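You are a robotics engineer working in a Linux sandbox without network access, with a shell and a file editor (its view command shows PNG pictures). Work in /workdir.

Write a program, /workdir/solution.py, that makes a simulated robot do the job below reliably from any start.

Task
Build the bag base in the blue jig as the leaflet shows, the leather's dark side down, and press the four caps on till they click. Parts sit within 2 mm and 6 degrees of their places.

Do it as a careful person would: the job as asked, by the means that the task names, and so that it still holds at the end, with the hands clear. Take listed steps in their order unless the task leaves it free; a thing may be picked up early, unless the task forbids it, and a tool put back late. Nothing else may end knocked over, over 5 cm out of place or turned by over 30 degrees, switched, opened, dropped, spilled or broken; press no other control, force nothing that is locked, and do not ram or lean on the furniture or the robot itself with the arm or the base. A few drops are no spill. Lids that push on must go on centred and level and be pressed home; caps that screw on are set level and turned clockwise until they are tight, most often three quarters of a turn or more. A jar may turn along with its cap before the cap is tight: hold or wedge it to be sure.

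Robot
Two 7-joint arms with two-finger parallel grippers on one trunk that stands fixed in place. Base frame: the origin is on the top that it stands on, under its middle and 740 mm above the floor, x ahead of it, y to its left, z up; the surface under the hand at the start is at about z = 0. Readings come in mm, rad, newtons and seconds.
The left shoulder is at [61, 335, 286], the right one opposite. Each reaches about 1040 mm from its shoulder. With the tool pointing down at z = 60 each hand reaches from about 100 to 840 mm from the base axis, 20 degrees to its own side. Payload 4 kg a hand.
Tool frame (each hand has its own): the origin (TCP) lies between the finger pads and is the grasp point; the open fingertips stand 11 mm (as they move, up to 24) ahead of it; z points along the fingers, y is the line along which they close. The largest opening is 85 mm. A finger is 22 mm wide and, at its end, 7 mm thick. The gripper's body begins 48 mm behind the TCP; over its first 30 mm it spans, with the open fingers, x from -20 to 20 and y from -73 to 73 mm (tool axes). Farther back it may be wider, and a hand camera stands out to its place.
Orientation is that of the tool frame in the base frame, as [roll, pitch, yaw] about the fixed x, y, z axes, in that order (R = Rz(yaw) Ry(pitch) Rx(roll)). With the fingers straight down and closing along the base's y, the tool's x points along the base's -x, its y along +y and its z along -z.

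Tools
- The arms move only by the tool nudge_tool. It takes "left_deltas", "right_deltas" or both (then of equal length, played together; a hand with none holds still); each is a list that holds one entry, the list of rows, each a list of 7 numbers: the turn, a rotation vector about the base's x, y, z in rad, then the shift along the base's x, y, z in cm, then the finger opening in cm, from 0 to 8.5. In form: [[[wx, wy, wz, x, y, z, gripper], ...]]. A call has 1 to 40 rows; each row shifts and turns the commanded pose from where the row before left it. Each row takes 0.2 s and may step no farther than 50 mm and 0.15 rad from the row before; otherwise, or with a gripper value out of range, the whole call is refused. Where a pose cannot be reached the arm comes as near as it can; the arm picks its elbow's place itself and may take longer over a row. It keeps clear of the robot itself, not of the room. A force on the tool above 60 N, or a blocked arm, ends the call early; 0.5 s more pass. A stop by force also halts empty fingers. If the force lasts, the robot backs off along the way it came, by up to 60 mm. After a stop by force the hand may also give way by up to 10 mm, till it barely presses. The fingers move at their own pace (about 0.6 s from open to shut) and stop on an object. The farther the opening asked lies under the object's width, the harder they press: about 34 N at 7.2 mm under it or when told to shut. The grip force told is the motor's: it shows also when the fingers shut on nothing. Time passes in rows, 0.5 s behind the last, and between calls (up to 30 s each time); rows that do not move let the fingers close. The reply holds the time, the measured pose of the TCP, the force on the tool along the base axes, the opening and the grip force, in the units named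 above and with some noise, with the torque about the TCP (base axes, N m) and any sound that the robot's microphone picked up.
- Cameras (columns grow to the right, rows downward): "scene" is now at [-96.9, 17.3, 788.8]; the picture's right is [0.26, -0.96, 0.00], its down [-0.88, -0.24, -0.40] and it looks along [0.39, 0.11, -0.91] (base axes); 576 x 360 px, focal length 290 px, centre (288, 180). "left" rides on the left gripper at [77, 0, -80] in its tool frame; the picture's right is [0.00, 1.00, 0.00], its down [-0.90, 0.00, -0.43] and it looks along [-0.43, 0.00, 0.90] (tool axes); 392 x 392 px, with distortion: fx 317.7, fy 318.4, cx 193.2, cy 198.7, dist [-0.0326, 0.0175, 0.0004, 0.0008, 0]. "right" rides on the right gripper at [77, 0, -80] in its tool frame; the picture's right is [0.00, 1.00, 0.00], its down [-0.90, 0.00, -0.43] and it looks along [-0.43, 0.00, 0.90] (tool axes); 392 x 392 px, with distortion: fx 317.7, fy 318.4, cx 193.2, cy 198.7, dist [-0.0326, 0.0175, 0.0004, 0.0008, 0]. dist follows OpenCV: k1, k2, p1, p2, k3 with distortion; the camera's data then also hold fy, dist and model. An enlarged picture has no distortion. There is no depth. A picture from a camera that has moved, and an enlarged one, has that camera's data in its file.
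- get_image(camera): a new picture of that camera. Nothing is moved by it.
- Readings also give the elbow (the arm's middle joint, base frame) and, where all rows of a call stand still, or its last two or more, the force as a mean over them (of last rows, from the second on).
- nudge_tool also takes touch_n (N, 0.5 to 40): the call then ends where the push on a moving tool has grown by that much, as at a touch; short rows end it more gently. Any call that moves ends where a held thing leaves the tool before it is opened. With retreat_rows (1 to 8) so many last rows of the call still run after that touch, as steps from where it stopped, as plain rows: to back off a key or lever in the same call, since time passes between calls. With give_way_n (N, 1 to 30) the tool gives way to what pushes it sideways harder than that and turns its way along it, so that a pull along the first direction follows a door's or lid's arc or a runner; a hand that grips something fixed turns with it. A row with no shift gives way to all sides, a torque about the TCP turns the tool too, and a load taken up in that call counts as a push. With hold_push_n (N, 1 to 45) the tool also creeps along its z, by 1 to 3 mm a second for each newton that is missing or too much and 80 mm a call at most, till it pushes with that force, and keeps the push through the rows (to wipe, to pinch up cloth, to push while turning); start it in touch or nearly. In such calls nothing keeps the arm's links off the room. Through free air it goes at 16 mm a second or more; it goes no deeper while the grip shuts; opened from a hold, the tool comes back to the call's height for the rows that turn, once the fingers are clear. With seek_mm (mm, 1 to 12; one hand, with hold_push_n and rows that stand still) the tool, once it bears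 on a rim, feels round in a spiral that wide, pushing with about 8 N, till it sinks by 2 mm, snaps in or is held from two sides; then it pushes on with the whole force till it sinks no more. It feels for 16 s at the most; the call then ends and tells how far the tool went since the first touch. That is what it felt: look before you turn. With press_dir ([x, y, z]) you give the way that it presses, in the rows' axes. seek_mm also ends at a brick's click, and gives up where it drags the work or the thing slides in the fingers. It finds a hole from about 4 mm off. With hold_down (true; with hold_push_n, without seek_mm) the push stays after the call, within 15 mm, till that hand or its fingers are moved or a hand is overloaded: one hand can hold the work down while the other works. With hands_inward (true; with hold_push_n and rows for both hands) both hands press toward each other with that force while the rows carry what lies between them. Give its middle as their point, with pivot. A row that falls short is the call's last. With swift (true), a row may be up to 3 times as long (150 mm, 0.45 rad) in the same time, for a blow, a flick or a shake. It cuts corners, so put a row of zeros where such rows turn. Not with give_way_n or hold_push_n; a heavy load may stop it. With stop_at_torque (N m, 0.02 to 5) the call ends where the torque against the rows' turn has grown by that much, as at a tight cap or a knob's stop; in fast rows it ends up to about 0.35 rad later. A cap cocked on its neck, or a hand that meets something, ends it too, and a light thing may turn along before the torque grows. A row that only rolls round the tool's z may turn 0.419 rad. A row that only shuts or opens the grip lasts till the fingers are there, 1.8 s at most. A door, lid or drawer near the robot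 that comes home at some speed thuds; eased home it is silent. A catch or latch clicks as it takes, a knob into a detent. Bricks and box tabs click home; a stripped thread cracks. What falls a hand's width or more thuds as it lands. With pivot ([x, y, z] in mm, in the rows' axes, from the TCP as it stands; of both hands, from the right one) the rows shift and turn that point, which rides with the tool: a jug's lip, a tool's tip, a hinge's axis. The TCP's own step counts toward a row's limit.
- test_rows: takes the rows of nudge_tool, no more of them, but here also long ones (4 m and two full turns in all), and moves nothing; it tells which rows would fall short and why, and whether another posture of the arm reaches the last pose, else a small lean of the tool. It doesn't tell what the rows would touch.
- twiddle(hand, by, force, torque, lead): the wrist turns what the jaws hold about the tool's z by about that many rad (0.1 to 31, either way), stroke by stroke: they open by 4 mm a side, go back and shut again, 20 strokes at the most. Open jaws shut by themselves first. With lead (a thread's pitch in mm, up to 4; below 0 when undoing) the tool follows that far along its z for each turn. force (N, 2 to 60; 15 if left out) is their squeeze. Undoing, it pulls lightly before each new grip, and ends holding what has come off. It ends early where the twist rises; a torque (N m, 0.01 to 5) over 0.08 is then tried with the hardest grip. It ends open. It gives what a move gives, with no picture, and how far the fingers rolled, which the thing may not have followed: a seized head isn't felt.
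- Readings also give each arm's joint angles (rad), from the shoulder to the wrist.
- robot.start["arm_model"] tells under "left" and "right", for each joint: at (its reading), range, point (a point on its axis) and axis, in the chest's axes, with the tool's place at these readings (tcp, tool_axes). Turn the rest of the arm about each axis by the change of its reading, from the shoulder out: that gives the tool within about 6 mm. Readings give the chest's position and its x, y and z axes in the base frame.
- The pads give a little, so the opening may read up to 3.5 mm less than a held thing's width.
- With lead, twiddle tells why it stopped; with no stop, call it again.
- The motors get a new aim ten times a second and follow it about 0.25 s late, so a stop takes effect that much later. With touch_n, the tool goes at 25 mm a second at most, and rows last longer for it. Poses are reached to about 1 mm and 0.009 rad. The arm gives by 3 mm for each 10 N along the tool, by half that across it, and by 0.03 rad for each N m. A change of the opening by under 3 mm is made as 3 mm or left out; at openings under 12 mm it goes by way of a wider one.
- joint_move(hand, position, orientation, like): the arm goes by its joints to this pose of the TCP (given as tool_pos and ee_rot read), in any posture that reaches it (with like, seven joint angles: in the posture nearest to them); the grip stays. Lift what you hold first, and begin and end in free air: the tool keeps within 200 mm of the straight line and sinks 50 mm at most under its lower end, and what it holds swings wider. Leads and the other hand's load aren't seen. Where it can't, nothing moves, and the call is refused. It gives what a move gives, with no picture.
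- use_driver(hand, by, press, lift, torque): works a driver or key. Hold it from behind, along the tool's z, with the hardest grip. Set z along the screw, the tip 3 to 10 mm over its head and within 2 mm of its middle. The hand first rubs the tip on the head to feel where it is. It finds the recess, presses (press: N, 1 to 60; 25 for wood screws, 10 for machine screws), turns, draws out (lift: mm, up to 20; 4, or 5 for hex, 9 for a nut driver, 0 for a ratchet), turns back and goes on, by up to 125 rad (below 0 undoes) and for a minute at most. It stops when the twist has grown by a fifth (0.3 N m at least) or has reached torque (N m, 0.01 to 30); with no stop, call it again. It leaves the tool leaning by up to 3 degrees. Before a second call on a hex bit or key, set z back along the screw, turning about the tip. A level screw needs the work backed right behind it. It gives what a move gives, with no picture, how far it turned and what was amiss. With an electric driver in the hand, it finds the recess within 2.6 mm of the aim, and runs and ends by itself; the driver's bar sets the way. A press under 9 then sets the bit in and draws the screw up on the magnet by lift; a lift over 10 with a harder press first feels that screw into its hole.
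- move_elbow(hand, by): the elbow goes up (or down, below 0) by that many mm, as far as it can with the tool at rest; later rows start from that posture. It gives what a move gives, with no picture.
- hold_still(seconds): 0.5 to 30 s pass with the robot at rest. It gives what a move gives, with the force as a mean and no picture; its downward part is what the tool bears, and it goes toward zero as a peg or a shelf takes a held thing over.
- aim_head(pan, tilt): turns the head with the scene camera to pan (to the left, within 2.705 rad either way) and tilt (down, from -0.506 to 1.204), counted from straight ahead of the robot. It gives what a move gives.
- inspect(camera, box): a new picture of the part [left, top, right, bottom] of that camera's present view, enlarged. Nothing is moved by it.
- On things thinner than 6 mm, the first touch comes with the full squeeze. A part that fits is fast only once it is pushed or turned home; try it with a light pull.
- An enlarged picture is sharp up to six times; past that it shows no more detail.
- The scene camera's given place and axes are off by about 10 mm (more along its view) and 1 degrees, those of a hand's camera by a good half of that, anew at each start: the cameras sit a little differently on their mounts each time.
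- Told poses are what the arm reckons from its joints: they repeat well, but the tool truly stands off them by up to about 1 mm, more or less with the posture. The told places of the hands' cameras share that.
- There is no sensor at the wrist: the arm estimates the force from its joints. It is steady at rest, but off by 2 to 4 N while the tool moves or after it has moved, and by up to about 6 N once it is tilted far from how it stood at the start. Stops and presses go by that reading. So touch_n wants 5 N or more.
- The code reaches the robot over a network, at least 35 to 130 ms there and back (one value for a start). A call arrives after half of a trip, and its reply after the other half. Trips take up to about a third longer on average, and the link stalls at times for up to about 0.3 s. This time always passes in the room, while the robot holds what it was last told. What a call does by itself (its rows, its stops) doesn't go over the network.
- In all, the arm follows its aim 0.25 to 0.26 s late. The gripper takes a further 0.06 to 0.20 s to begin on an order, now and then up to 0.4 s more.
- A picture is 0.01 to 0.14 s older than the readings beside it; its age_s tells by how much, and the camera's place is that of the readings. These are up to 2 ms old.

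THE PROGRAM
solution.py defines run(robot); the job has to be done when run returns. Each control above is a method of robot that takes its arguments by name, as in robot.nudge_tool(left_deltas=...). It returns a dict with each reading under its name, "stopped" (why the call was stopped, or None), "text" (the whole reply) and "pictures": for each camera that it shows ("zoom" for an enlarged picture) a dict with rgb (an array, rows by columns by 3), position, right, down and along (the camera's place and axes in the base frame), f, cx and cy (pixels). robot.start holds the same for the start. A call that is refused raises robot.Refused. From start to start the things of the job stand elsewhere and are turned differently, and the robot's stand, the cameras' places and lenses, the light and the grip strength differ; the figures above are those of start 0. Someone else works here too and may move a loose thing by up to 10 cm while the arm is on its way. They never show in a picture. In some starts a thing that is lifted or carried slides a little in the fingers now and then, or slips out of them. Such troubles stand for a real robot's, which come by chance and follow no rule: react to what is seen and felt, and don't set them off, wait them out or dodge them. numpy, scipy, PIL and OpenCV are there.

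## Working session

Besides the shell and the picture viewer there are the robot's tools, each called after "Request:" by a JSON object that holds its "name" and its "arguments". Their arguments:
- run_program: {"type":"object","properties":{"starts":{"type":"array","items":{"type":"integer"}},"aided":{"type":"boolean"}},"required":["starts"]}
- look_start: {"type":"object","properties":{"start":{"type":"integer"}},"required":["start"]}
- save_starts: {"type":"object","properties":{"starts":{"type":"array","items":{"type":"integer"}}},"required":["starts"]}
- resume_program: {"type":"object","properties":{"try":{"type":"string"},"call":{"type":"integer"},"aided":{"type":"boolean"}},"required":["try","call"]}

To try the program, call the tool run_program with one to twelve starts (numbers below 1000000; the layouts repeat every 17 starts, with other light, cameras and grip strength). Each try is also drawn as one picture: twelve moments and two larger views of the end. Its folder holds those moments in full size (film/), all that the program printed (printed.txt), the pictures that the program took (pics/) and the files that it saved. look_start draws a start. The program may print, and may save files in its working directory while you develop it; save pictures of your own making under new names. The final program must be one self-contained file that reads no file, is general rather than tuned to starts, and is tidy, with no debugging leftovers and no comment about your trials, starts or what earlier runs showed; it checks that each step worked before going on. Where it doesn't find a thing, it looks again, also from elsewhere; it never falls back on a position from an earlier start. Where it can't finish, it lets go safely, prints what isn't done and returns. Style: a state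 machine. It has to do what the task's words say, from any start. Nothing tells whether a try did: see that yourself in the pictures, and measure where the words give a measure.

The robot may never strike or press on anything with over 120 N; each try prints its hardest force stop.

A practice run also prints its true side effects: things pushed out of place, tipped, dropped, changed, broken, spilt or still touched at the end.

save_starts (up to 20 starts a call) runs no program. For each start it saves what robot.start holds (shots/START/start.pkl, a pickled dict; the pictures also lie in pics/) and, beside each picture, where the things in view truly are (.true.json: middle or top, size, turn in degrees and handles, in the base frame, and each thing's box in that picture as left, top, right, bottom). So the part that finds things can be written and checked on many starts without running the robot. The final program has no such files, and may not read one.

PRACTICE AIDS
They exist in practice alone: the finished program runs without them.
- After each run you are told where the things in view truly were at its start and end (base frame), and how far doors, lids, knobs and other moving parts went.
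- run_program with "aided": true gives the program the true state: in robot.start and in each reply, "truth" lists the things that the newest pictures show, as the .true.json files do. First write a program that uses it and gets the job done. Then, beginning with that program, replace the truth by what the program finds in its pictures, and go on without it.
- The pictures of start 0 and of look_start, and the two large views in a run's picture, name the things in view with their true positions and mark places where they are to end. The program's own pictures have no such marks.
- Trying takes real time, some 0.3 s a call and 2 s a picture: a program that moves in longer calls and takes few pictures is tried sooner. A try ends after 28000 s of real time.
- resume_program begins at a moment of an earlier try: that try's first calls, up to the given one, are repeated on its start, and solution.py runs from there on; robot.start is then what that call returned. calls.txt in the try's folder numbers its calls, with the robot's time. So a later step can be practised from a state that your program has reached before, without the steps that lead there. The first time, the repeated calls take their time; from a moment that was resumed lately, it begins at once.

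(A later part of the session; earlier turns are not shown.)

Request:
{"name": "run_program", "arguments": {"starts": [18,70,71,72,73,74,75,76,77,78,79,80], "aided": true}}

```text
start 18: the program ran to its end; ended at 1118 s after 951 calls; force stops 0; side effects: none; picture: runs/045_start18/film.png
truly, at the start (base frame, mm): brown leather panel middle [348.0, 223.0, 23.0], turned -90.0 degrees; grey stiffener panel middle [172.0, 223.0, 23.0], turned -90.0 degrees; red lining panel middle [260.0, 223.0, 23.0], turned -90.0 degrees; brass bag foot middle [408.0, -203.0, 7.0], turned -91.0 degrees; thread spool middle [635.0, -407.0, 32.0], turned -90.0 degrees; bag base leaflet middle [526.0, 239.0, 133.0], turned -93.0 degrees; thread spool middle [650.0, -487.0, 32.0], turned -90.0 degrees; thread spool middle [640.0, -567.0, 32.0], turned -90.0 degrees; bag base board middle [260.0, -47.0, 11.0], turned -90.0 degrees
truly, at the end (base frame, mm): brown leather panel middle [221.0, -48.0, 34.0], turned -90.0 degrees; grey stiffener panel middle [220.0, -48.0, 37.0], turned -90.0 degrees; red lining panel middle [221.0, -48.0, 40.0], turned -90.0 degrees; brass bag foot middle [235.0, -122.0, 35.0], turned -34.0 degrees; brass bag foot middle [235.0, 28.0, 35.0], turned -100.0 degrees; brass bag foot middle [205.0, 28.0, 35.0], turned 100.0 degrees; brass bag foot middle [205.0, -122.0, 35.0], turned 126.0 degrees; blue base jig middle [220.0, -47.0, 19.0], turned -90.0 degrees; bag base board middle [260.0, -47.0, 11.0], turned -90.0 degrees; bag base leaflet middle [526.0, 239.0, 133.0], turned -93.0 degrees
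Setback: the foot could not be measured
Setback: forced drop
Setback: forced drop
Setback: forced drop
Setback: forced drop
Setback: forced drop
Setback: forced drop
PANELS DONE

start 70: the program ran to its end; ended at 1207 s after 981 calls; force stops 0; side effects: none; picture: runs/045_start70/film.png
truly, at the start (base frame, mm): brown leather panel middle [348.0, 273.0, 23.0], turned -90.0 degrees; grey stiffener panel middle [172.0, 273.0, 23.0], turned -90.0 degrees; red lining panel middle [260.0, 273.0, 23.0], turned -90.0 degrees; thread spool middle [635.0, -357.0, 32.0], turned -90.0 degrees; thread spool middle [650.0, -437.0, 32.0], turned -90.0 degrees; thread spool middle [640.0, -517.0, 32.0], turned -90.0 degrees; bag base leaflet middle [572.0, 265.0, 133.0], turned -91.0 degrees; bag base board middle [260.0, 3.0, 11.0], turned -90.0 degrees; blue base jig middle [220.0, 3.0, 19.0], turned -90.0 degrees
truly, at the end (base frame, mm): brown leather panel middle [221.0, 3.0, 34.0], turned -91.0 degrees; grey stiffener panel middle [220.0, 3.0, 37.0], turned -91.0 degrees; red lining panel middle [220.0, 3.0, 40.0], turned -91.0 degrees; brass bag foot middle [205.0, -72.0, 35.0], turned -130.0 degrees; brass bag foot middle [235.0, -72.0, 35.0], turned 109.0 degrees; brass bag foot middle [206.0, 78.0, 35.0], turned 31.0 degrees; brass bag foot middle [236.0, 78.0, 35.0], turned -76.0 degrees; blue base jig middle [220.0, 3.0, 19.0], turned -90.0 degrees; bag base board middle [260.0, 3.0, 11.0], turned -90.0 degrees; bag base leaflet middle [572.0, 265.0, 133.0], turned -91.0 degrees
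Setback: forced drop
Setback: forced drop
Setback: forced drop
Setback: forced drop
Setback: the right arm was stopped: stopped in row 8 (right hand): the held thing left the tool; the commanded pose is now the measured one
Setback: forced drop
Setback: forced drop
Setback: the right arm was stopped: stopped in row 7 (right hand): the held thing left the tool; the commanded pose is now the measured one
PANELS DONE

start 71: the program ran to its end; ended at 1285 s after 1075 calls; force stops 0; side effects: none; picture: runs/045_start71/film.png
truly, at the start (base frame, mm): brown leather panel middle [348.0, 323.0, 23.0], turned -90.0 degrees; grey stiffener panel middle [172.0, 323.0, 23.0], turned -90.0 degrees; red lining panel middle [260.0, 323.0, 23.0], turned -90.0 degrees; brass bag foot middle [410.0, -148.0, 7.0], turned 84.0 degrees; bag base leaflet middle [553.0, 330.0, 133.0], turned -94.0 degrees; thread spool middle [635.0, -307.0, 32.0], turned -90.0 degrees; bag base board middle [260.0, 53.0, 11.0], turned -90.0 degrees; blue base jig middle [220.0, 53.0, 19.0], turned -90.0 degrees; thread spool middle [650.0, -387.0, 32.0], turned -90.0 degrees
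truly, at the end (base frame, mm): brown leather panel middle [220.0, 53.0, 34.0], turned -90.0 degrees; grey stiffener panel middle [220.0, 52.0, 37.0], turned -90.0 degrees; red lining panel middle [220.0, 52.0, 40.0], turned -90.0 degrees; brass bag foot middle [205.0, -22.0, 35.0], turned 137.0 degrees; brass bag foot middle [205.0, 128.0, 35.0], turned -169.0 degrees; brass bag foot middle [235.0, -23.0, 35.0], turned -178.0 degrees; brass bag foot middle [235.0, 128.0, 35.0], turned -77.0 degrees; blue base jig middle [220.0, 53.0, 19.0], turned -90.0 degrees; bag base board middle [260.0, 53.0, 11.0], turned -90.0 degrees; bag base leaflet middle [553.0, 330.0, 133.0], turned -94.0 degrees
Setback: the fingers missed the foot
Setback: forced drop
Setback: forced drop
Setback: the fingers missed the leather
Setback: forced drop
Setback: forced drop
Setback: forced drop
Setback: forced drop
Setback: the lining is not where it was seen
PANELS DONE

start 72: the program ran to its end; ended at 1062 s after 911 calls; force stops 0; side effects: none; picture: runs/045_start72/film.png
truly, at the start (base frame, mm): brown leather panel middle [348.0, 323.0, 23.0], turned -90.0 degrees; grey stiffener panel middle [172.0, 323.0, 23.0], turned -90.0 degrees; red lining panel middle [260.0, 323.0, 23.0], turned -90.0 degrees; thread spool middle [635.0, -307.0, 32.0], turned -90.0 degrees; bag base leaflet middle [501.0, 340.0, 133.0], turned -90.0 degrees; thread spool middle [650.0, -387.0, 32.0], turned -90.0 degrees; bag base board middle [260.0, 53.0, 11.0], turned -90.0 degrees; thread spool middle [640.0, -467.0, 32.0], turned -90.0 degrees; blue base jig middle [220.0, 53.0, 19.0], turned -90.0 degrees
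truly, at the end (base frame, mm): brown leather panel middle [220.0, 52.0, 34.0], turned -90.0 degrees; grey stiffener panel middle [221.0, 52.0, 37.0], turned -90.0 degrees; red lining panel middle [220.0, 52.0, 40.0], turned -90.0 degrees; brass bag foot middle [235.0, -22.0, 35.0], turned -160.0 degrees; brass bag foot middle [206.0, 128.0, 35.0], turned 118.0 degrees; brass bag foot middle [236.0, 128.0, 35.0], turned -90.0 degrees; brass bag foot middle [205.0, -22.0, 35.0], turned -12.0 degrees; silver rivet cap middle [290.0, -287.0, 19.0], turned -90.0 degrees; blue base jig middle [220.0, 53.0, 19.0], turned -90.0 degrees; bag base board middle [260.0, 53.0, 11.0], turned -90.0 degrees; bag base leaflet middle [501.0, 340.0, 133.0], turned -90.0 degrees
Setback: the left arm was stopped: stopped in row 5 (left hand): the held thing left the tool; the commanded pose is now the measured one
Setback: the left arm fell short
Setback: forced drop
Setback: forced drop
Setback: forced drop
Setback: forced drop
Setback: forced drop
Setback: forced drop
PANELS DONE

start 73: the program ran to its end; ended at 1114 s after 893 calls; force stops 0; side effects: none; picture: runs/045_start73/film.png
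truly, at the start (base frame, mm): brown leather panel middle [348.0, 223.0, 23.0], turned -90.0 degrees; grey stiffener panel middle [172.0, 223.0, 23.0], turned -90.0 degrees; red lining panel middle [260.0, 223.0, 23.0], turned -90.0 degrees; brass bag foot middle [178.0, -288.0, 21.0], turned 140.0 degrees; brass bag foot middle [74.0, -171.0, 12.0], turned -125.0 degrees; silver rivet cap middle [290.0, -387.0, 19.0], turned -90.0 degrees; bag base leaflet middle [530.0, 247.0, 133.0], turned -94.0 degrees; thread spool middle [635.0, -407.0, 32.0], turned -90.0 degrees; thread spool middle [650.0, -487.0, 32.0], turned -90.0 degrees; thread spool middle [640.0, -567.0, 32.0], turned -90.0 degrees; bag base board middle [260.0, -47.0, 11.0], turned -90.0 degrees; blue base jig middle [220.0, -47.0, 19.0], turned -90.0 degrees
truly, at the end (base frame, mm): brown leather panel middle [221.0, -48.0, 34.0], turned -90.0 degrees; grey stiffener panel middle [221.0, -48.0, 37.0], turned -90.0 degrees; red lining panel middle [221.0, -48.0, 40.0], turned -90.0 degrees; brass bag foot middle [205.0, 27.0, 35.0], turned -70.0 degrees; brass bag foot middle [205.0, -123.0, 35.0], turned -89.0 degrees; brass bag foot middle [235.0, -123.0, 35.0], turned -66.0 degrees; brass bag foot middle [235.0, 27.0, 35.0], turned 168.0 degrees; silver rivet cap middle [290.0, -287.0, 19.0], turned -90.0 degrees; silver rivet cap middle [290.0, -337.0, 19.0], turned -90.0 degrees; silver rivet cap middle [290.0, -387.0, 19.0], turned -90.0 degrees; blue base jig middle [220.0, -47.0, 19.0], turned -90.0 degrees; bag base board middle [260.0, -47.0, 11.0], turned -90.0 degrees; bag base leaflet middle [530.0, 247.0, 133.0], turned -94.0 degrees
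Setback: forced drop
Setback: forced drop
Setback: forced drop
Setback: forced drop
Setback: forced drop
Setback: forced drop
PANELS DONE

start 74: the program ran to its end; ended at 1010 s after 837 calls; force stops 0; side effects: none; picture: runs/045_start74/film.png
truly, at the start (base frame, mm): brown leather panel middle [348.0, 323.0, 23.0], turned -90.0 degrees; grey stiffener panel middle [172.0, 323.0, 23.0], turned -90.0 degrees; red lining panel middle [260.0, 323.0, 23.0], turned -90.0 degrees; brass bag foot middle [383.0, -270.0, 21.0], turned 147.0 degrees; silver rivet cap middle [290.0, -137.0, 19.0], turned -90.0 degrees; thread spool middle [635.0, -307.0, 32.0], turned -90.0 degrees; thread spool middle [650.0, -387.0, 32.0], turned -90.0 degrees; bag base board middle [260.0, 53.0, 11.0], turned -90.0 degrees; blue base jig middle [220.0, 53.0, 19.0], turned -90.0 degrees; thread spool middle [640.0, -467.0, 32.0], turned -90.0 degrees
truly, at the end (base frame, mm): brown leather panel middle [220.0, 52.0, 34.0], turned -89.0 degrees; grey stiffener panel middle [220.0, 52.0, 37.0], turned -89.0 degrees; red lining panel middle [220.0, 52.0, 40.0], turned -89.0 degrees; brass bag foot middle [236.0, -23.0, 35.0], turned 19.0 degrees; brass bag foot middle [205.0, 127.0, 35.0], turned 120.0 degrees; brass bag foot middle [205.0, -22.0, 35.0], turned -69.0 degrees; brass bag foot middle [235.0, 128.0, 35.0], turned 112.0 degrees; silver rivet cap middle [290.0, -137.0, 19.0], turned -90.0 degrees; blue base jig middle [220.0, 53.0, 19.0], turned -90.0 degrees; bag base board middle [260.0, 53.0, 11.0], turned -90.0 degrees; bag base leaflet middle [555.0, 417.0, 133.0], turned -97.0 degrees
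Setback: forced drop
Setback: the leather is not where it was seen
Setback: forced drop
Setback: forced drop
Setback: forced drop
Setback: forced drop
Setback: forced drop
PANELS DONE

start 75: the program ran to its end; ended at 1716 s after 1381 calls; force stops 0; side effects: none; picture: runs/045_start75/film.png
truly, at the start (base frame, mm): brown leather panel middle [348.0, 323.0, 23.0], turned -90.0 degrees; grey stiffener panel middle [172.0, 323.0, 23.0], turned -90.0 degrees; red lining panel middle [260.0, 323.0, 23.0], turned -90.0 degrees; brass bag foot middle [118.0, -100.0, 7.0], turned -90.0 degrees; brass bag foot middle [174.0, -230.0, 21.0], turned -103.0 degrees; brass bag foot middle [375.0, -212.0, 21.0], turned -58.0 degrees; silver rivet cap middle [290.0, -287.0, 19.0], turned -90.0 degrees; bag base board middle [260.0, 53.0, 11.0], turned -90.0 degrees; blue base jig middle [220.0, 53.0, 19.0], turned -90.0 degrees; bag base leaflet middle [548.0, 383.0, 133.0], turned -99.0 degrees; thread spool middle [635.0, -307.0, 32.0], turned -90.0 degrees; thread spool middle [650.0, -387.0, 32.0], turned -90.0 degrees
truly, at the end (base frame, mm): brown leather panel middle [221.0, 54.0, 34.0], turned -90.0 degrees; grey stiffener panel middle [221.0, 54.0, 37.0], turned -90.0 degrees; red lining panel middle [221.0, 54.0, 40.0], turned -90.0 degrees; brass bag foot middle [206.0, -21.0, 35.0], turned -33.0 degrees; brass bag foot middle [236.0, 128.0, 35.0], turned 48.0 degrees; brass bag foot middle [235.0, -21.0, 35.0], turned 14.0 degrees; brass bag foot middle [205.0, 128.0, 35.0], turned -44.0 degrees; blue base jig middle [220.0, 53.0, 19.0], turned -90.0 degrees; bag base board middle [260.0, 53.0, 11.0], turned -90.0 degrees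; bag base leaflet middle [548.0, 383.0, 133.0], turned -99.0 degrees
Setback: the foot could not be measured
Setback: the fingers missed the foot
Setback: the fingers met something beside the foot
Setback: forced drop
Setback: forced drop
Setback: forced drop
Setback: forced drop
Setback: forced drop
Setback: forced drop
PANELS DONE

start 76: the program ran to its end; ended at 1157 s after 1002 calls; force stops 0; side effects: none; picture: runs/045_start76/film.png
truly, at the start (base frame, mm): brown leather panel middle [348.0, 223.0, 23.0], turned -90.0 degrees; grey stiffener panel middle [172.0, 223.0, 23.0], turned -90.0 degrees; red lining panel middle [260.0, 223.0, 23.0], turned -90.0 degrees; brass bag foot middle [345.0, -199.0, 21.0], turned -140.0 degrees; bag base board middle [260.0, -47.0, 11.0], turned -90.0 degrees; blue base jig middle [220.0, -47.0, 19.0], turned -90.0 degrees; thread spool middle [635.0, -407.0, 32.0], turned -90.0 degrees; thread spool middle [650.0, -487.0, 32.0], turned -90.0 degrees; thread spool middle [640.0, -567.0, 32.0], turned -90.0 degrees; bag base leaflet middle [503.0, 305.0, 133.0], turned -91.0 degrees
truly, at the end (base frame, mm): brown leather panel middle [219.0, -47.0, 34.0], turned -90.0 degrees; grey stiffener panel middle [219.0, -47.0, 37.0], turned -90.0 degrees; red lining panel middle [219.0, -47.0, 40.0], turned -90.0 degrees; brass bag foot middle [205.0, -122.0, 35.0], turned 179.0 degrees; brass bag foot middle [205.0, 28.0, 35.0], turned -105.0 degrees; brass bag foot middle [235.0, -122.0, 35.0], turned -78.0 degrees; brass bag foot middle [235.0, 28.0, 35.0], turned -134.0 degrees; blue base jig middle [220.0, -47.0, 19.0], turned -90.0 degrees; bag base board middle [260.0, -47.0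, 11.0], turned -90.0 degrees; bag base leaflet middle [503.0, 305.0, 133.0], turned -91.0 degrees
Setback: the foot could not be measured
Setback: forced drop
Setback: forced drop
Setback: forced drop
Setback: forced drop
Setback: the stiffener is not where it was seen
Setback: the right arm was stopped: stopped in row 5 (right hand): the held thing left the tool; the commanded pose is now the measured one
Setback: forced drop
Setback: forced drop
PANELS DONE

start 77: the program ran to its end; ended at 1197 s after 928 calls; force stops 0; side effects: none; picture: runs/045_start77/film.png
truly, at the start (base frame, mm): brown leather panel middle [348.0, 223.0, 23.0], turned -90.0 degrees; grey stiffener panel middle [172.0, 223.0, 23.0], turned -90.0 degrees; red lining panel middle [260.0, 223.0, 23.0], turned -90.0 degrees; thread spool middle [640.0, -567.0, 32.0], turned -90.0 degrees; thread spool middle [650.0, -487.0, 32.0], turned -90.0 degrees; bag base leaflet middle [552.0, 246.0, 133.0], turned -83.0 degrees; thread spool middle [635.0, -407.0, 32.0], turned -90.0 degrees; bag base board middle [260.0, -47.0, 11.0], turned -90.0 degrees; blue base jig middle [220.0, -47.0, 19.0], turned -90.0 degrees
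truly, at the end (base frame, mm): brown leather panel middle [219.0, -47.0, 34.0], turned -91.0 degrees; grey stiffener panel middle [219.0, -47.0, 37.0], turned -91.0 degrees; red lining panel middle [219.0, -47.0, 40.0], turned -91.0 degrees; brass bag foot middle [204.0, -122.0, 35.0], turned 74.0 degrees; brass bag foot middle [205.0, 28.0, 35.0], turned 101.0 degrees; brass bag foot middle [234.0, -122.0, 35.0], turned -60.0 degrees; brass bag foot middle [235.0, 28.0, 35.0], turned -169.0 degrees; blue base jig middle [220.0, -47.0, 19.0], turned -90.0 degrees; bag base board middle [260.0, -47.0, 11.0], turned -90.0 degrees; bag base leaflet middle [552.0, 246.0, 133.0], turned -83.0 degrees
Setback: the left arm fell short
Setback: the left arm fell short
Setback: the left arm fell short
Setback: forced drop
Setback: forced drop
Setback: forced drop
Setback: forced drop
Setback: forced drop
Setback: forced drop
PANELS DONE

start 78: the program ran to its end; ended at 1178 s after 988 calls; force stops 0; side effects: none; picture: runs/045_start78/film.png
truly, at the start (base frame, mm): brown leather panel middle [348.0, 323.0, 23.0], turned -90.0 degrees; grey stiffener panel middle [172.0, 323.0, 23.0], turned -90.0 degrees; red lining panel middle [260.0, 323.0, 23.0], turned -90.0 degrees; thread spool middle [635.0, -307.0, 32.0], turned -90.0 degrees; thread spool middle [650.0, -387.0, 32.0], turned -90.0 degrees; bag base leaflet middle [535.0, 404.0, 133.0], turned -93.0 degrees; bag base board middle [260.0, 53.0, 11.0], turned -90.0 degrees; thread spool middle [640.0, -467.0, 32.0], turned -90.0 degrees; blue base jig middle [220.0, 53.0, 19.0], turned -90.0 degrees
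truly, at the end (base frame, mm): brown leather panel middle [220.0, 53.0, 34.0], turned -90.0 degrees; grey stiffener panel middle [221.0, 53.0, 37.0], turned -90.0 degrees; red lining panel middle [220.0, 53.0, 40.0], turned -90.0 degrees; brass bag foot middle [205.0, -22.0, 35.0], turned -107.0 degrees; brass bag foot middle [235.0, -22.0, 35.0], turned 107.0 degrees; brass bag foot middle [235.0, 128.0, 35.0], turned 144.0 degrees; brass bag foot middle [205.0, 128.0, 35.0], turned 130.0 degrees; blue base jig middle [220.0, 53.0, 19.0], turned -90.0 degrees; bag base board middle [260.0, 53.0, 11.0], turned -90.0 degrees; bag base leaflet middle [535.0, 404.0, 133.0], turned -93.0 degrees
Setback: the left arm was stopped: stopped in row 6 (left hand): the held thing left the tool; the commanded pose is now the measured one
Setback: the left arm was stopped: stopped in row 6 (left hand): the held thing left the tool; the commanded pose is now the measured one
Setback: the foot is not where it was seen
Setback: the left arm was stopped: stopped in row 12 (left hand): the held thing left the tool; the commanded pose is now the measured one
Setback: forced drop
Setback: forced drop
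Setback: forced drop
Setback: forced drop
Setback: forced drop
Setback: forced drop
PANELS DONE

start 79: the program ran to its end; ended at 910 s after 807 calls; force stops 0; side effects: none; picture: runs/045_start79/film.png
truly, at the start (base frame, mm): brown leather panel middle [348.0, 223.0, 23.0], turned -90.0 degrees; grey stiffener panel middle [172.0, 223.0, 23.0], turned -90.0 degrees; red lining panel middle [260.0, 223.0, 23.0], turned -90.0 degrees; brass bag foot middle [312.0, -133.0, 21.0], turned -40.0 degrees; bag base leaflet middle [548.0, 323.0, 133.0], turned -92.0 degrees; bag base board middle [260.0, -47.0, 11.0], turned -90.0 degrees; blue base jig middle [220.0, -47.0, 19.0], turned -90.0 degrees; thread spool middle [635.0, -407.0, 32.0], turned -90.0 degrees; thread spool middle [650.0, -487.0, 32.0], turned -90.0 degrees; thread spool middle [640.0, -567.0, 32.0], turned -90.0 degrees
truly, at the end (base frame, mm): brown leather panel middle [221.0, -47.0, 34.0], turned -90.0 degrees; grey stiffener panel middle [221.0, -47.0, 37.0], turned -90.0 degrees; red lining panel middle [220.0, -48.0, 40.0], turned -89.0 degrees; brass bag foot middle [205.0, -123.0, 35.0], turned 45.0 degrees; brass bag foot middle [235.0, -122.0, 35.0], turned 61.0 degrees; brass bag foot middle [235.0, 28.0, 35.0], turned 77.0 degrees; brass bag foot middle [205.0, 27.0, 35.0], turned -40.0 degrees; blue base jig middle [220.0, -47.0, 19.0], turned -90.0 degrees; bag base board middle [260.0, -47.0, 11.0], turned -90.0 degrees; bag base leaflet middle [548.0, 323.0, 133.0], turned -92.0 degrees
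Setback: forced drop
Setback: forced drop
Setback: forced drop
Setback: forced drop
Setback: forced drop
Setback: forced drop
PANELS DONE

start 80: the program ran to its end; ended at 1618 s after 1355 calls; force stops 0; side effects: none; picture: runs/045_start80/film.png
truly, at the start (base frame, mm): brown leather panel middle [348.0, 273.0, 23.0], turned -90.0 degrees; grey stiffener panel middle [172.0, 273.0, 23.0], turned -90.0 degrees; red lining panel middle [260.0, 273.0, 23.0], turned -90.0 degrees; brass bag foot middle [297.0, -381.0, 21.0], turned -4.0 degrees; silver rivet cap middle [290.0, -187.0, 19.0], turned -90.0 degrees; silver rivet cap middle [290.0, -237.0, 19.0], turned -90.0 degrees; silver rivet cap middle [290.0, -287.0, 19.0], turned -90.0 degrees; silver rivet cap middle [290.0, -337.0, 19.0], turned -90.0 degrees; bag base leaflet middle [576.0, 358.0, 133.0], turned -89.0 degrees; bag base board middle [260.0, 3.0, 11.0], turned -90.0 degrees; blue base jig middle [220.0, 3.0, 19.0], turned -90.0 degrees; thread spool middle [635.0, -357.0, 32.0], turned -90.0 degrees
truly, at the end (base frame, mm): brown leather panel middle [221.0, 4.0, 34.0], turned -90.0 degrees; grey stiffener panel middle [221.0, 4.0, 37.0], turned -90.0 degrees; red lining panel middle [220.0, 4.0, 40.0], turned -90.0 degrees; brass bag foot middle [205.0, 79.0, 35.0], turned 154.0 degrees; brass bag foot middle [235.0, -71.0, 35.0], turned 80.0 degrees; brass bag foot middle [205.0, -71.0, 35.0], turned 159.0 degrees; brass bag foot middle [235.0, 79.0, 35.0], turned -94.0 degrees; blue base jig middle [220.0, 3.0, 19.0], turned -90.0 degrees; bag base board middle [260.0, 3.0, 11.0], turned -90.0 degrees; bag base leaflet middle [576.0, 358.0, 133.0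], turned -89.0 degrees
Setback: forced drop
Setback: forced drop
Setback: the leather is not where it was seen
Setback: the leather is not where it was seen
Setback: the leather is not where it was seen
Setback: the leather is not where it was seen
Setback: the leather is not where it was seen
Setback: the leather is not where it was seen
Setback: the leather is not where it was seen
Setback: forced drop
Setback: forced drop
Setback: the fingers missed the stiffener
Setback: the fingers missed the stiffener
Setback: the fingers missed the stiffener
Setback: forced drop
Setback: forced drop
PANELS DONE
```

```bash
cd /workdir && ls && wc -l src/*.py && cat mk.sh && ls runs | tail -5
```

```text
__pycache__
cal0.py
conv.py
ctx.sh
dbg.py
dev.py
e1.py
e10.py
e11.py
e12.py
e2.py
e3.py
e4.py
e5.py
e6.py
e7.py
e8.py
e9.py
e9b.py
ed.py
h_drop.py
h_panel.py
kin.py
lv.sh
m0.py
mk.sh
mont.py
pics
runs
shots
solution.py
src
src_bak4
src_bak5
src_bak6
start0
t1.py
t10.py
t2.py
t3.py
t4.py
t5.py
t6.py
t7.py
t8.py
t9.py
t_feet.py
t_feet2.py
vis0.py
x_reach.py
x_stop.py
xlib.py
   85 src/00_head.py
  121 src/10_geom.py
   73 src/20_picture.py
   88 src/22_find.py
  331 src/24_fit.py
  253 src/30_arm.py
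  833 src/40_build.py
 1784 total
#!/bin/bash
# mk.sh [clean | RUN CALL [extra.py]]
cd /workdir
if [ "$1" = clean ]; then cat src/*.py > solution.py; else cat src/*.py dbg.py > solution.py; fi
if [ -n "$2" ]; then echo "_RESUME='$(cat runs/$1/s$(printf %04d $2).txt)'" >> solution.py; fi
if [ -n "$3" ]; then cat $3 >> solution.py; fi
if [ -n "$X" ]; then cat $X >> solution.py; fi
python -m py_compile solution.py && (python -m pyflakes solution.py 2>/dev/null | head)
045_start76
045_start77
045_start78
045_start79
045_start80
```

```bash
cd /workdir && cat src/00_head.py src/10_geom.py src/20_picture.py
```

```text
"""Build the bag base in the blue jig: four feet, three panels, four caps.

The scene camera finds the parts roughly. The hand cameras, calibrated on the
jig's pockets, measure them and their places finely. A state machine (class
Builder) looks at the jig, fetches the next part, fits it and checks it.
Lengths are in mm, angles in rad, forces in N.
"""

from contextlib import suppress
from dataclasses import dataclass
from functools import cached_property, partial
from itertools import product

import cv2
import numpy as np
from scipy.optimize import least_squares
from scipy.spatial.transform import Rotation

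# Heights over the table.
BOARD_TOP = 9.0
RAIL_TOP = 21.5
JIG_TOP = 28.0
POCKET_FLOOR = 23.0
SURFACES = np.array([0.0, BOARD_TOP, POCKET_FLOOR, JIG_TOP])

# Sizes of the parts.
JIG_SIZE = np.array([240.0, 90.0])
PANEL_SIZE = np.array([200.0, 56.0])
PANEL_CORNER = 13.0
PANELS = {"leather": 4.0, "stiffener": 3.0, "lining": 3.0}  # thicknesses, in the leaflet's order
PATTERN = np.array([[75.0, 15, 0], [75, -15, 0], [-75, 15, 0], [-75, -15, 0]])  # pockets and holes
POCKET_RADIUS = 8.0
HOLE_RADIUS = 2.7
HEAD_RADIUS = 7.5
HEAD_HEIGHT = 9.0
PIN_RADIUS = 2.0
PIN_TIP_RADIUS = 0.95
PIN_LENGTH = 15.0
HEAD_TOP = POCKET_FLOOR + HEAD_HEIGHT
PIN_TOP = HEAD_TOP + PIN_LENGTH
STACK_TOPS = HEAD_TOP + np.cumsum([0.0, *PANELS.values()])  # with no, one, two and three panels on
CAP_RADIUS = 7.5
CAP_CROWN_RADIUS = 7.0
BORE_RADIUS = 2.15
CAP_HEIGHT = 7.6  # to the rim of its crown
CAP_DOME = 0.9
CAP_HOME = PIN_TOP + 4.0  # the rim of its crown, once it has clicked
RAIL_OFFSET = 53.0  # the rack's two rails, from the middle of a panel on it

# Colours, counted from the board's wood: redness, yellowness, and how far each may stray.
TINTS = {
    "board": (-0.1, 0.0, 0.27, 0.14),
    "jig": (-0.55, -0.75, 0.45, 0.3),
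    "light side": (0.3, 0.16, 0.18, 0.17),
    "dark side": (0.3, -0.14, 0.2, 0.17),
    "stiffener": (-0.18, -0.35, 0.16, 0.075),
    "cap": (-0.3, -0.24, 0.3, 0.15),
    "lining": (0.87, -0.35, 0.4, 0.3),
}
BRASS_YELLOWNESS = 0.36

# The hand.
FINGERTIP = 24.0  # from the TCP to the closed fingertips, the point that poses here stand for
DOWN = np.diag([-1.0, 1.0, -1.0])
UP = np.array([0.0, 0.0, 1.0])
WRIST_LENGTH = 333.5  # from the fingertips back to the wrist's middle
HAND_SPINE = np.array([[60, 0, -110], [0, 40, -100], [0, -40, -100], [0, 0, -200], [0, 0, -WRIST_LENGTH]])
WRIST_REACH = (235.0, 730.0)  # least and greatest distance of the wrist from the shoulder
POST_RADIUS = 74.0  # nothing lies nearer to the mast's or an arm's axis
TRAVEL_HEIGHT = 70.0
ROOMY = 200.0  # this far ahead of the robot, a hand turns freely
OVERVIEW_HEIGHT = 310.0  # clears all that stands on the table
GATES = {"left": (280.0, 120.0, 200.0), "right": (280.0, -120.0, 200.0)}  # on the way to and from the parks
PARKS = {"left": (400.0, 450.0, 430.0), "right": (420.0, -420.0, 430.0)}
MEETING = np.array([380.0, 0.0, 260.0])  # where a panel is passed from hand to hand
WORK_MIDDLE = (270.0, -20.0)  # where both hands work with ease
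TABLE_MIDDLE, TABLE_HALF = (210.0, -20.0), (310.0, 520.0)  # the part of the table that is searched
MOST_STEPS = 500
MOST_SETBACKS_A_PART = 24


class Setback(Exception):
    """A step did not work; the state machine looks again and goes on from there."""


# ---------------------------------------------------------------- geometry

def unit(v):
    return v / np.linalg.norm(v, axis=-1, keepdims=True)


def heading(angle):
    angle = np.asarray(angle, float)
    return np.stack([np.cos(angle), np.sin(angle), np.zeros_like(angle)], -1)


def wrap(angle, period=2 * np.pi):
    return (angle + period / 2) % period - period / 2


def level_distance(a, b):
    return float(np.hypot(a[0] - b[0], a[1] - b[1]))


def at_height(point, z):
    return np.array([point[0], point[1], z], float)


@dataclass
class Frame:
    """A place and three axes (the columns of R)."""
    p: np.ndarray
    R: np.ndarray

    @staticmethod
    def level(point, yaw=0.0):
        return Frame(np.array(point, float), Rotation.from_rotvec(UP * yaw).as_matrix())

    @property
    def yaw(self):
        return float(np.arctan2(self.R[1, 0], self.R[0, 0]))

    @property
    def tilt(self):
        return float(np.arccos(np.clip(self.R[2, 2], -1, 1)))

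    def outer(self, points):
        return self.p + np.asarray(points, float) @ self.R.T

    def inner(self, points):
        return (np.asarray(points, float) - self.p) @ self.R

    def times(self, other):
        return Frame(self.outer(other.p), self.R @ other.R)

    def inverse(self):
        return Frame(-self.p @ self.R, self.R.T)

    def moved(self, step):
        """This frame shifted by step[:3] and turned by step[3:], along its own axes."""
        return self.times(Frame(np.asarray(step[:3], float), Rotation.from_rotvec(step[3:6]).as_matrix()))


def pose(point, yaw, lean=0.0, roll=0.0):
    """A hand's pose: the fingertips' place, then yaw, lean (camera side up) and roll."""
    return np.array([*point, yaw, lean, roll], float)


def hand_frame(hand_pose):
    return Frame(hand_pose[:3].copy(), Rotation.from_euler("ZYX", hand_pose[3:]).as_matrix() @ DOWN)


def hand_pose(frame, near_yaw):
    yaw, lean, roll = Rotation.from_matrix(frame.R @ DOWN).as_euler("ZYX")
    return pose(frame.p, near_yaw + wrap(yaw - near_yaw), lean, roll)


def wrist_of(hand_pose):
    return hand_frame(hand_pose).outer(HAND_SPINE[-1])


def raised(start, by):
    return start + np.array([0, 0, by, 0, 0, 0])


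def finger_rise(gap):
    """How far the fingertips draw back from their closed place at this opening."""
    return 57.0 - np.sqrt(57.15 ** 2 - (gap / 2 - 6) ** 2)


def finger_points(gap, side):
    """Points on the outside of one finger, in the hand's frame."""
    sections = ((0, 11, 7), (8, 11, 9), (20, 11, 14), (38, 20, 25), (70, 20, 35))  # height, half width, thickness
    return np.array([(x, side * (gap / 2 + y), -height - finger_rise(gap)) for height, half, thickness in sections
                     for x in np.linspace(-half, half, 5) for y in (0, thickness / 2, thickness)])


def hand_points(gap):
    """Points on the outside of the fingers and of the gripper's body, in the hand's frame."""
    body = [46 * heading(angle) - UP * height for angle in np.arange(12) * np.pi / 6 for height in range(100, 240, 20)]
    return np.vstack([finger_points(gap, 1), finger_points(gap, -1), body])


def clearance(points, boxes):
    """The least distance of the points from boxes, each given by its top's frame and its half size."""
    least = np.inf
    for top, half in boxes:
        local = top.inner(points)
        least = min(least, np.maximum((np.abs(local[:, :2]) - half).max(1), local[:, 2]).min())
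    return least


def lift_over(points, boxes):
    """How far the points have to rise to pass over the boxes that they are above or close to."""
    lift = 0.0
    for top, half in boxes:
        local = top.inner(points)
        lift = max(lift, -local[(np.abs(local[:, :2]) - half).max(1) < 4, 2].min(initial=0.0))
    return lift


def around(point, half):
    """The corners of a level square round a point."""
    return point + half * np.array([[1, 1, 0], [1, -1, 0], [-1, 1, 0], [-1, -1, 0]])


# ---------------------------------------------------------------- pictures

def told_camera(data):
    axes = np.array([data["right"], data["down"], data["along"]], float).T
    return Frame(np.array(data["position"], float), Rotation.from_matrix(axes).as_matrix())


class Picture:
    """A picture with its camera; `error` is how the camera truly stands off its told place."""

    def __init__(self, data, told, error, wood=np.ones(3)):
        self.rgb = np.asarray(data["rgb"], np.float32)
        self.told = told
        self.camera = self.told.moved(error)
        self.focal = np.array([data["f"], data.get("fy", data["f"])], float)
        self.middle = np.array([data["cx"], data["cy"]], float) - 0.5
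        self.size = np.array(self.rgb.shape[1::-1])
        self.wood = np.asarray(wood, np.float32)
        self.hidden = np.zeros(self.rgb.shape[:2], np.uint8)

    @cached_property
    def slopes(self):
        """The colours' change from pixel to pixel, to the right and downward."""
        smooth = cv2.GaussianBlur(self.rgb, (0, 0), 1.0 if self.focal[0] < 1000 else 1.4)
        return np.gradient(smooth, axis=1), np.gradient(smooth, axis=0)

    @cached_property
    def sharp_slopes(self):
        """The same, without the soft changes of shade and gloss."""
        return [slope - cv2.GaussianBlur(slope, (0, 0), 2.5) for slope in self.slopes]

    def project(self, points):
        seen = self.camera.inner(points)
        return self.middle + self.focal * seen[..., :2] / np.maximum(seen[..., 2:], 1.0)

    def rays(self, pixels):
        flat = (np.asarray(pixels, float) - self.middle) / self.focal
        return unit(np.concatenate([flat, np.ones_like(flat[..., :1])], -1) @ self.camera.R.T)

    def on_plane(self, pixels, z):
        rays = self.rays(pixels)
        return self.camera.p + rays * (z - self.camera.p[2]) / rays[..., 2:]

    def hide(self, points):
        """Leave out what lies behind the body that these points span."""
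        cv2.fillConvexPoly(self.hidden, cv2.convexHull(np.int32(self.project(points))), 1)

    def shows(self, points, margin=2):
        pixels = self.project(points)
        kept = np.clip(pixels, margin, self.size - 1 - margin)
        return np.all(pixels == kept, axis=-1) & (self.hidden[np.int32(kept[..., 1]), np.int32(kept[..., 0])] == 0)

    def sample(self, points):
        """The colours at a two-dimensional array of points."""
        pixels = self.project(points).astype(np.float32)
        return cv2.remap(self.rgb, pixels[..., 0], pixels[..., 1], cv2.INTER_LINEAR, borderMode=cv2.BORDER_REPLICATE)

    def pixels_per_mm(self, point):
        return float(self.focal[0] / self.camera.inner(point)[2])

    def plan(self, frame, half, scale):
        """The frame's xy plane seen from straight above: colours, and each pixel's point."""
        xs, ys = (np.arange(-h, h + 1e-6, 1 / scale) for h in np.broadcast_to(half, 2))
        grid = np.stack([*np.meshgrid(xs, ys), np.zeros((len(ys), len(xs)))], -1)
        points = frame.outer(grid)
        return self.sample(points), points

    def tints(self, colours):
        """Redness and yellowness (logs of R/G and G/B), counted from those of the board's wood."""
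        logs = np.log(colours + 4.0) - np.log(self.wood + 4.0)
        return logs[..., 0] - logs[..., 1], logs[..., 1] - logs[..., 2]
```

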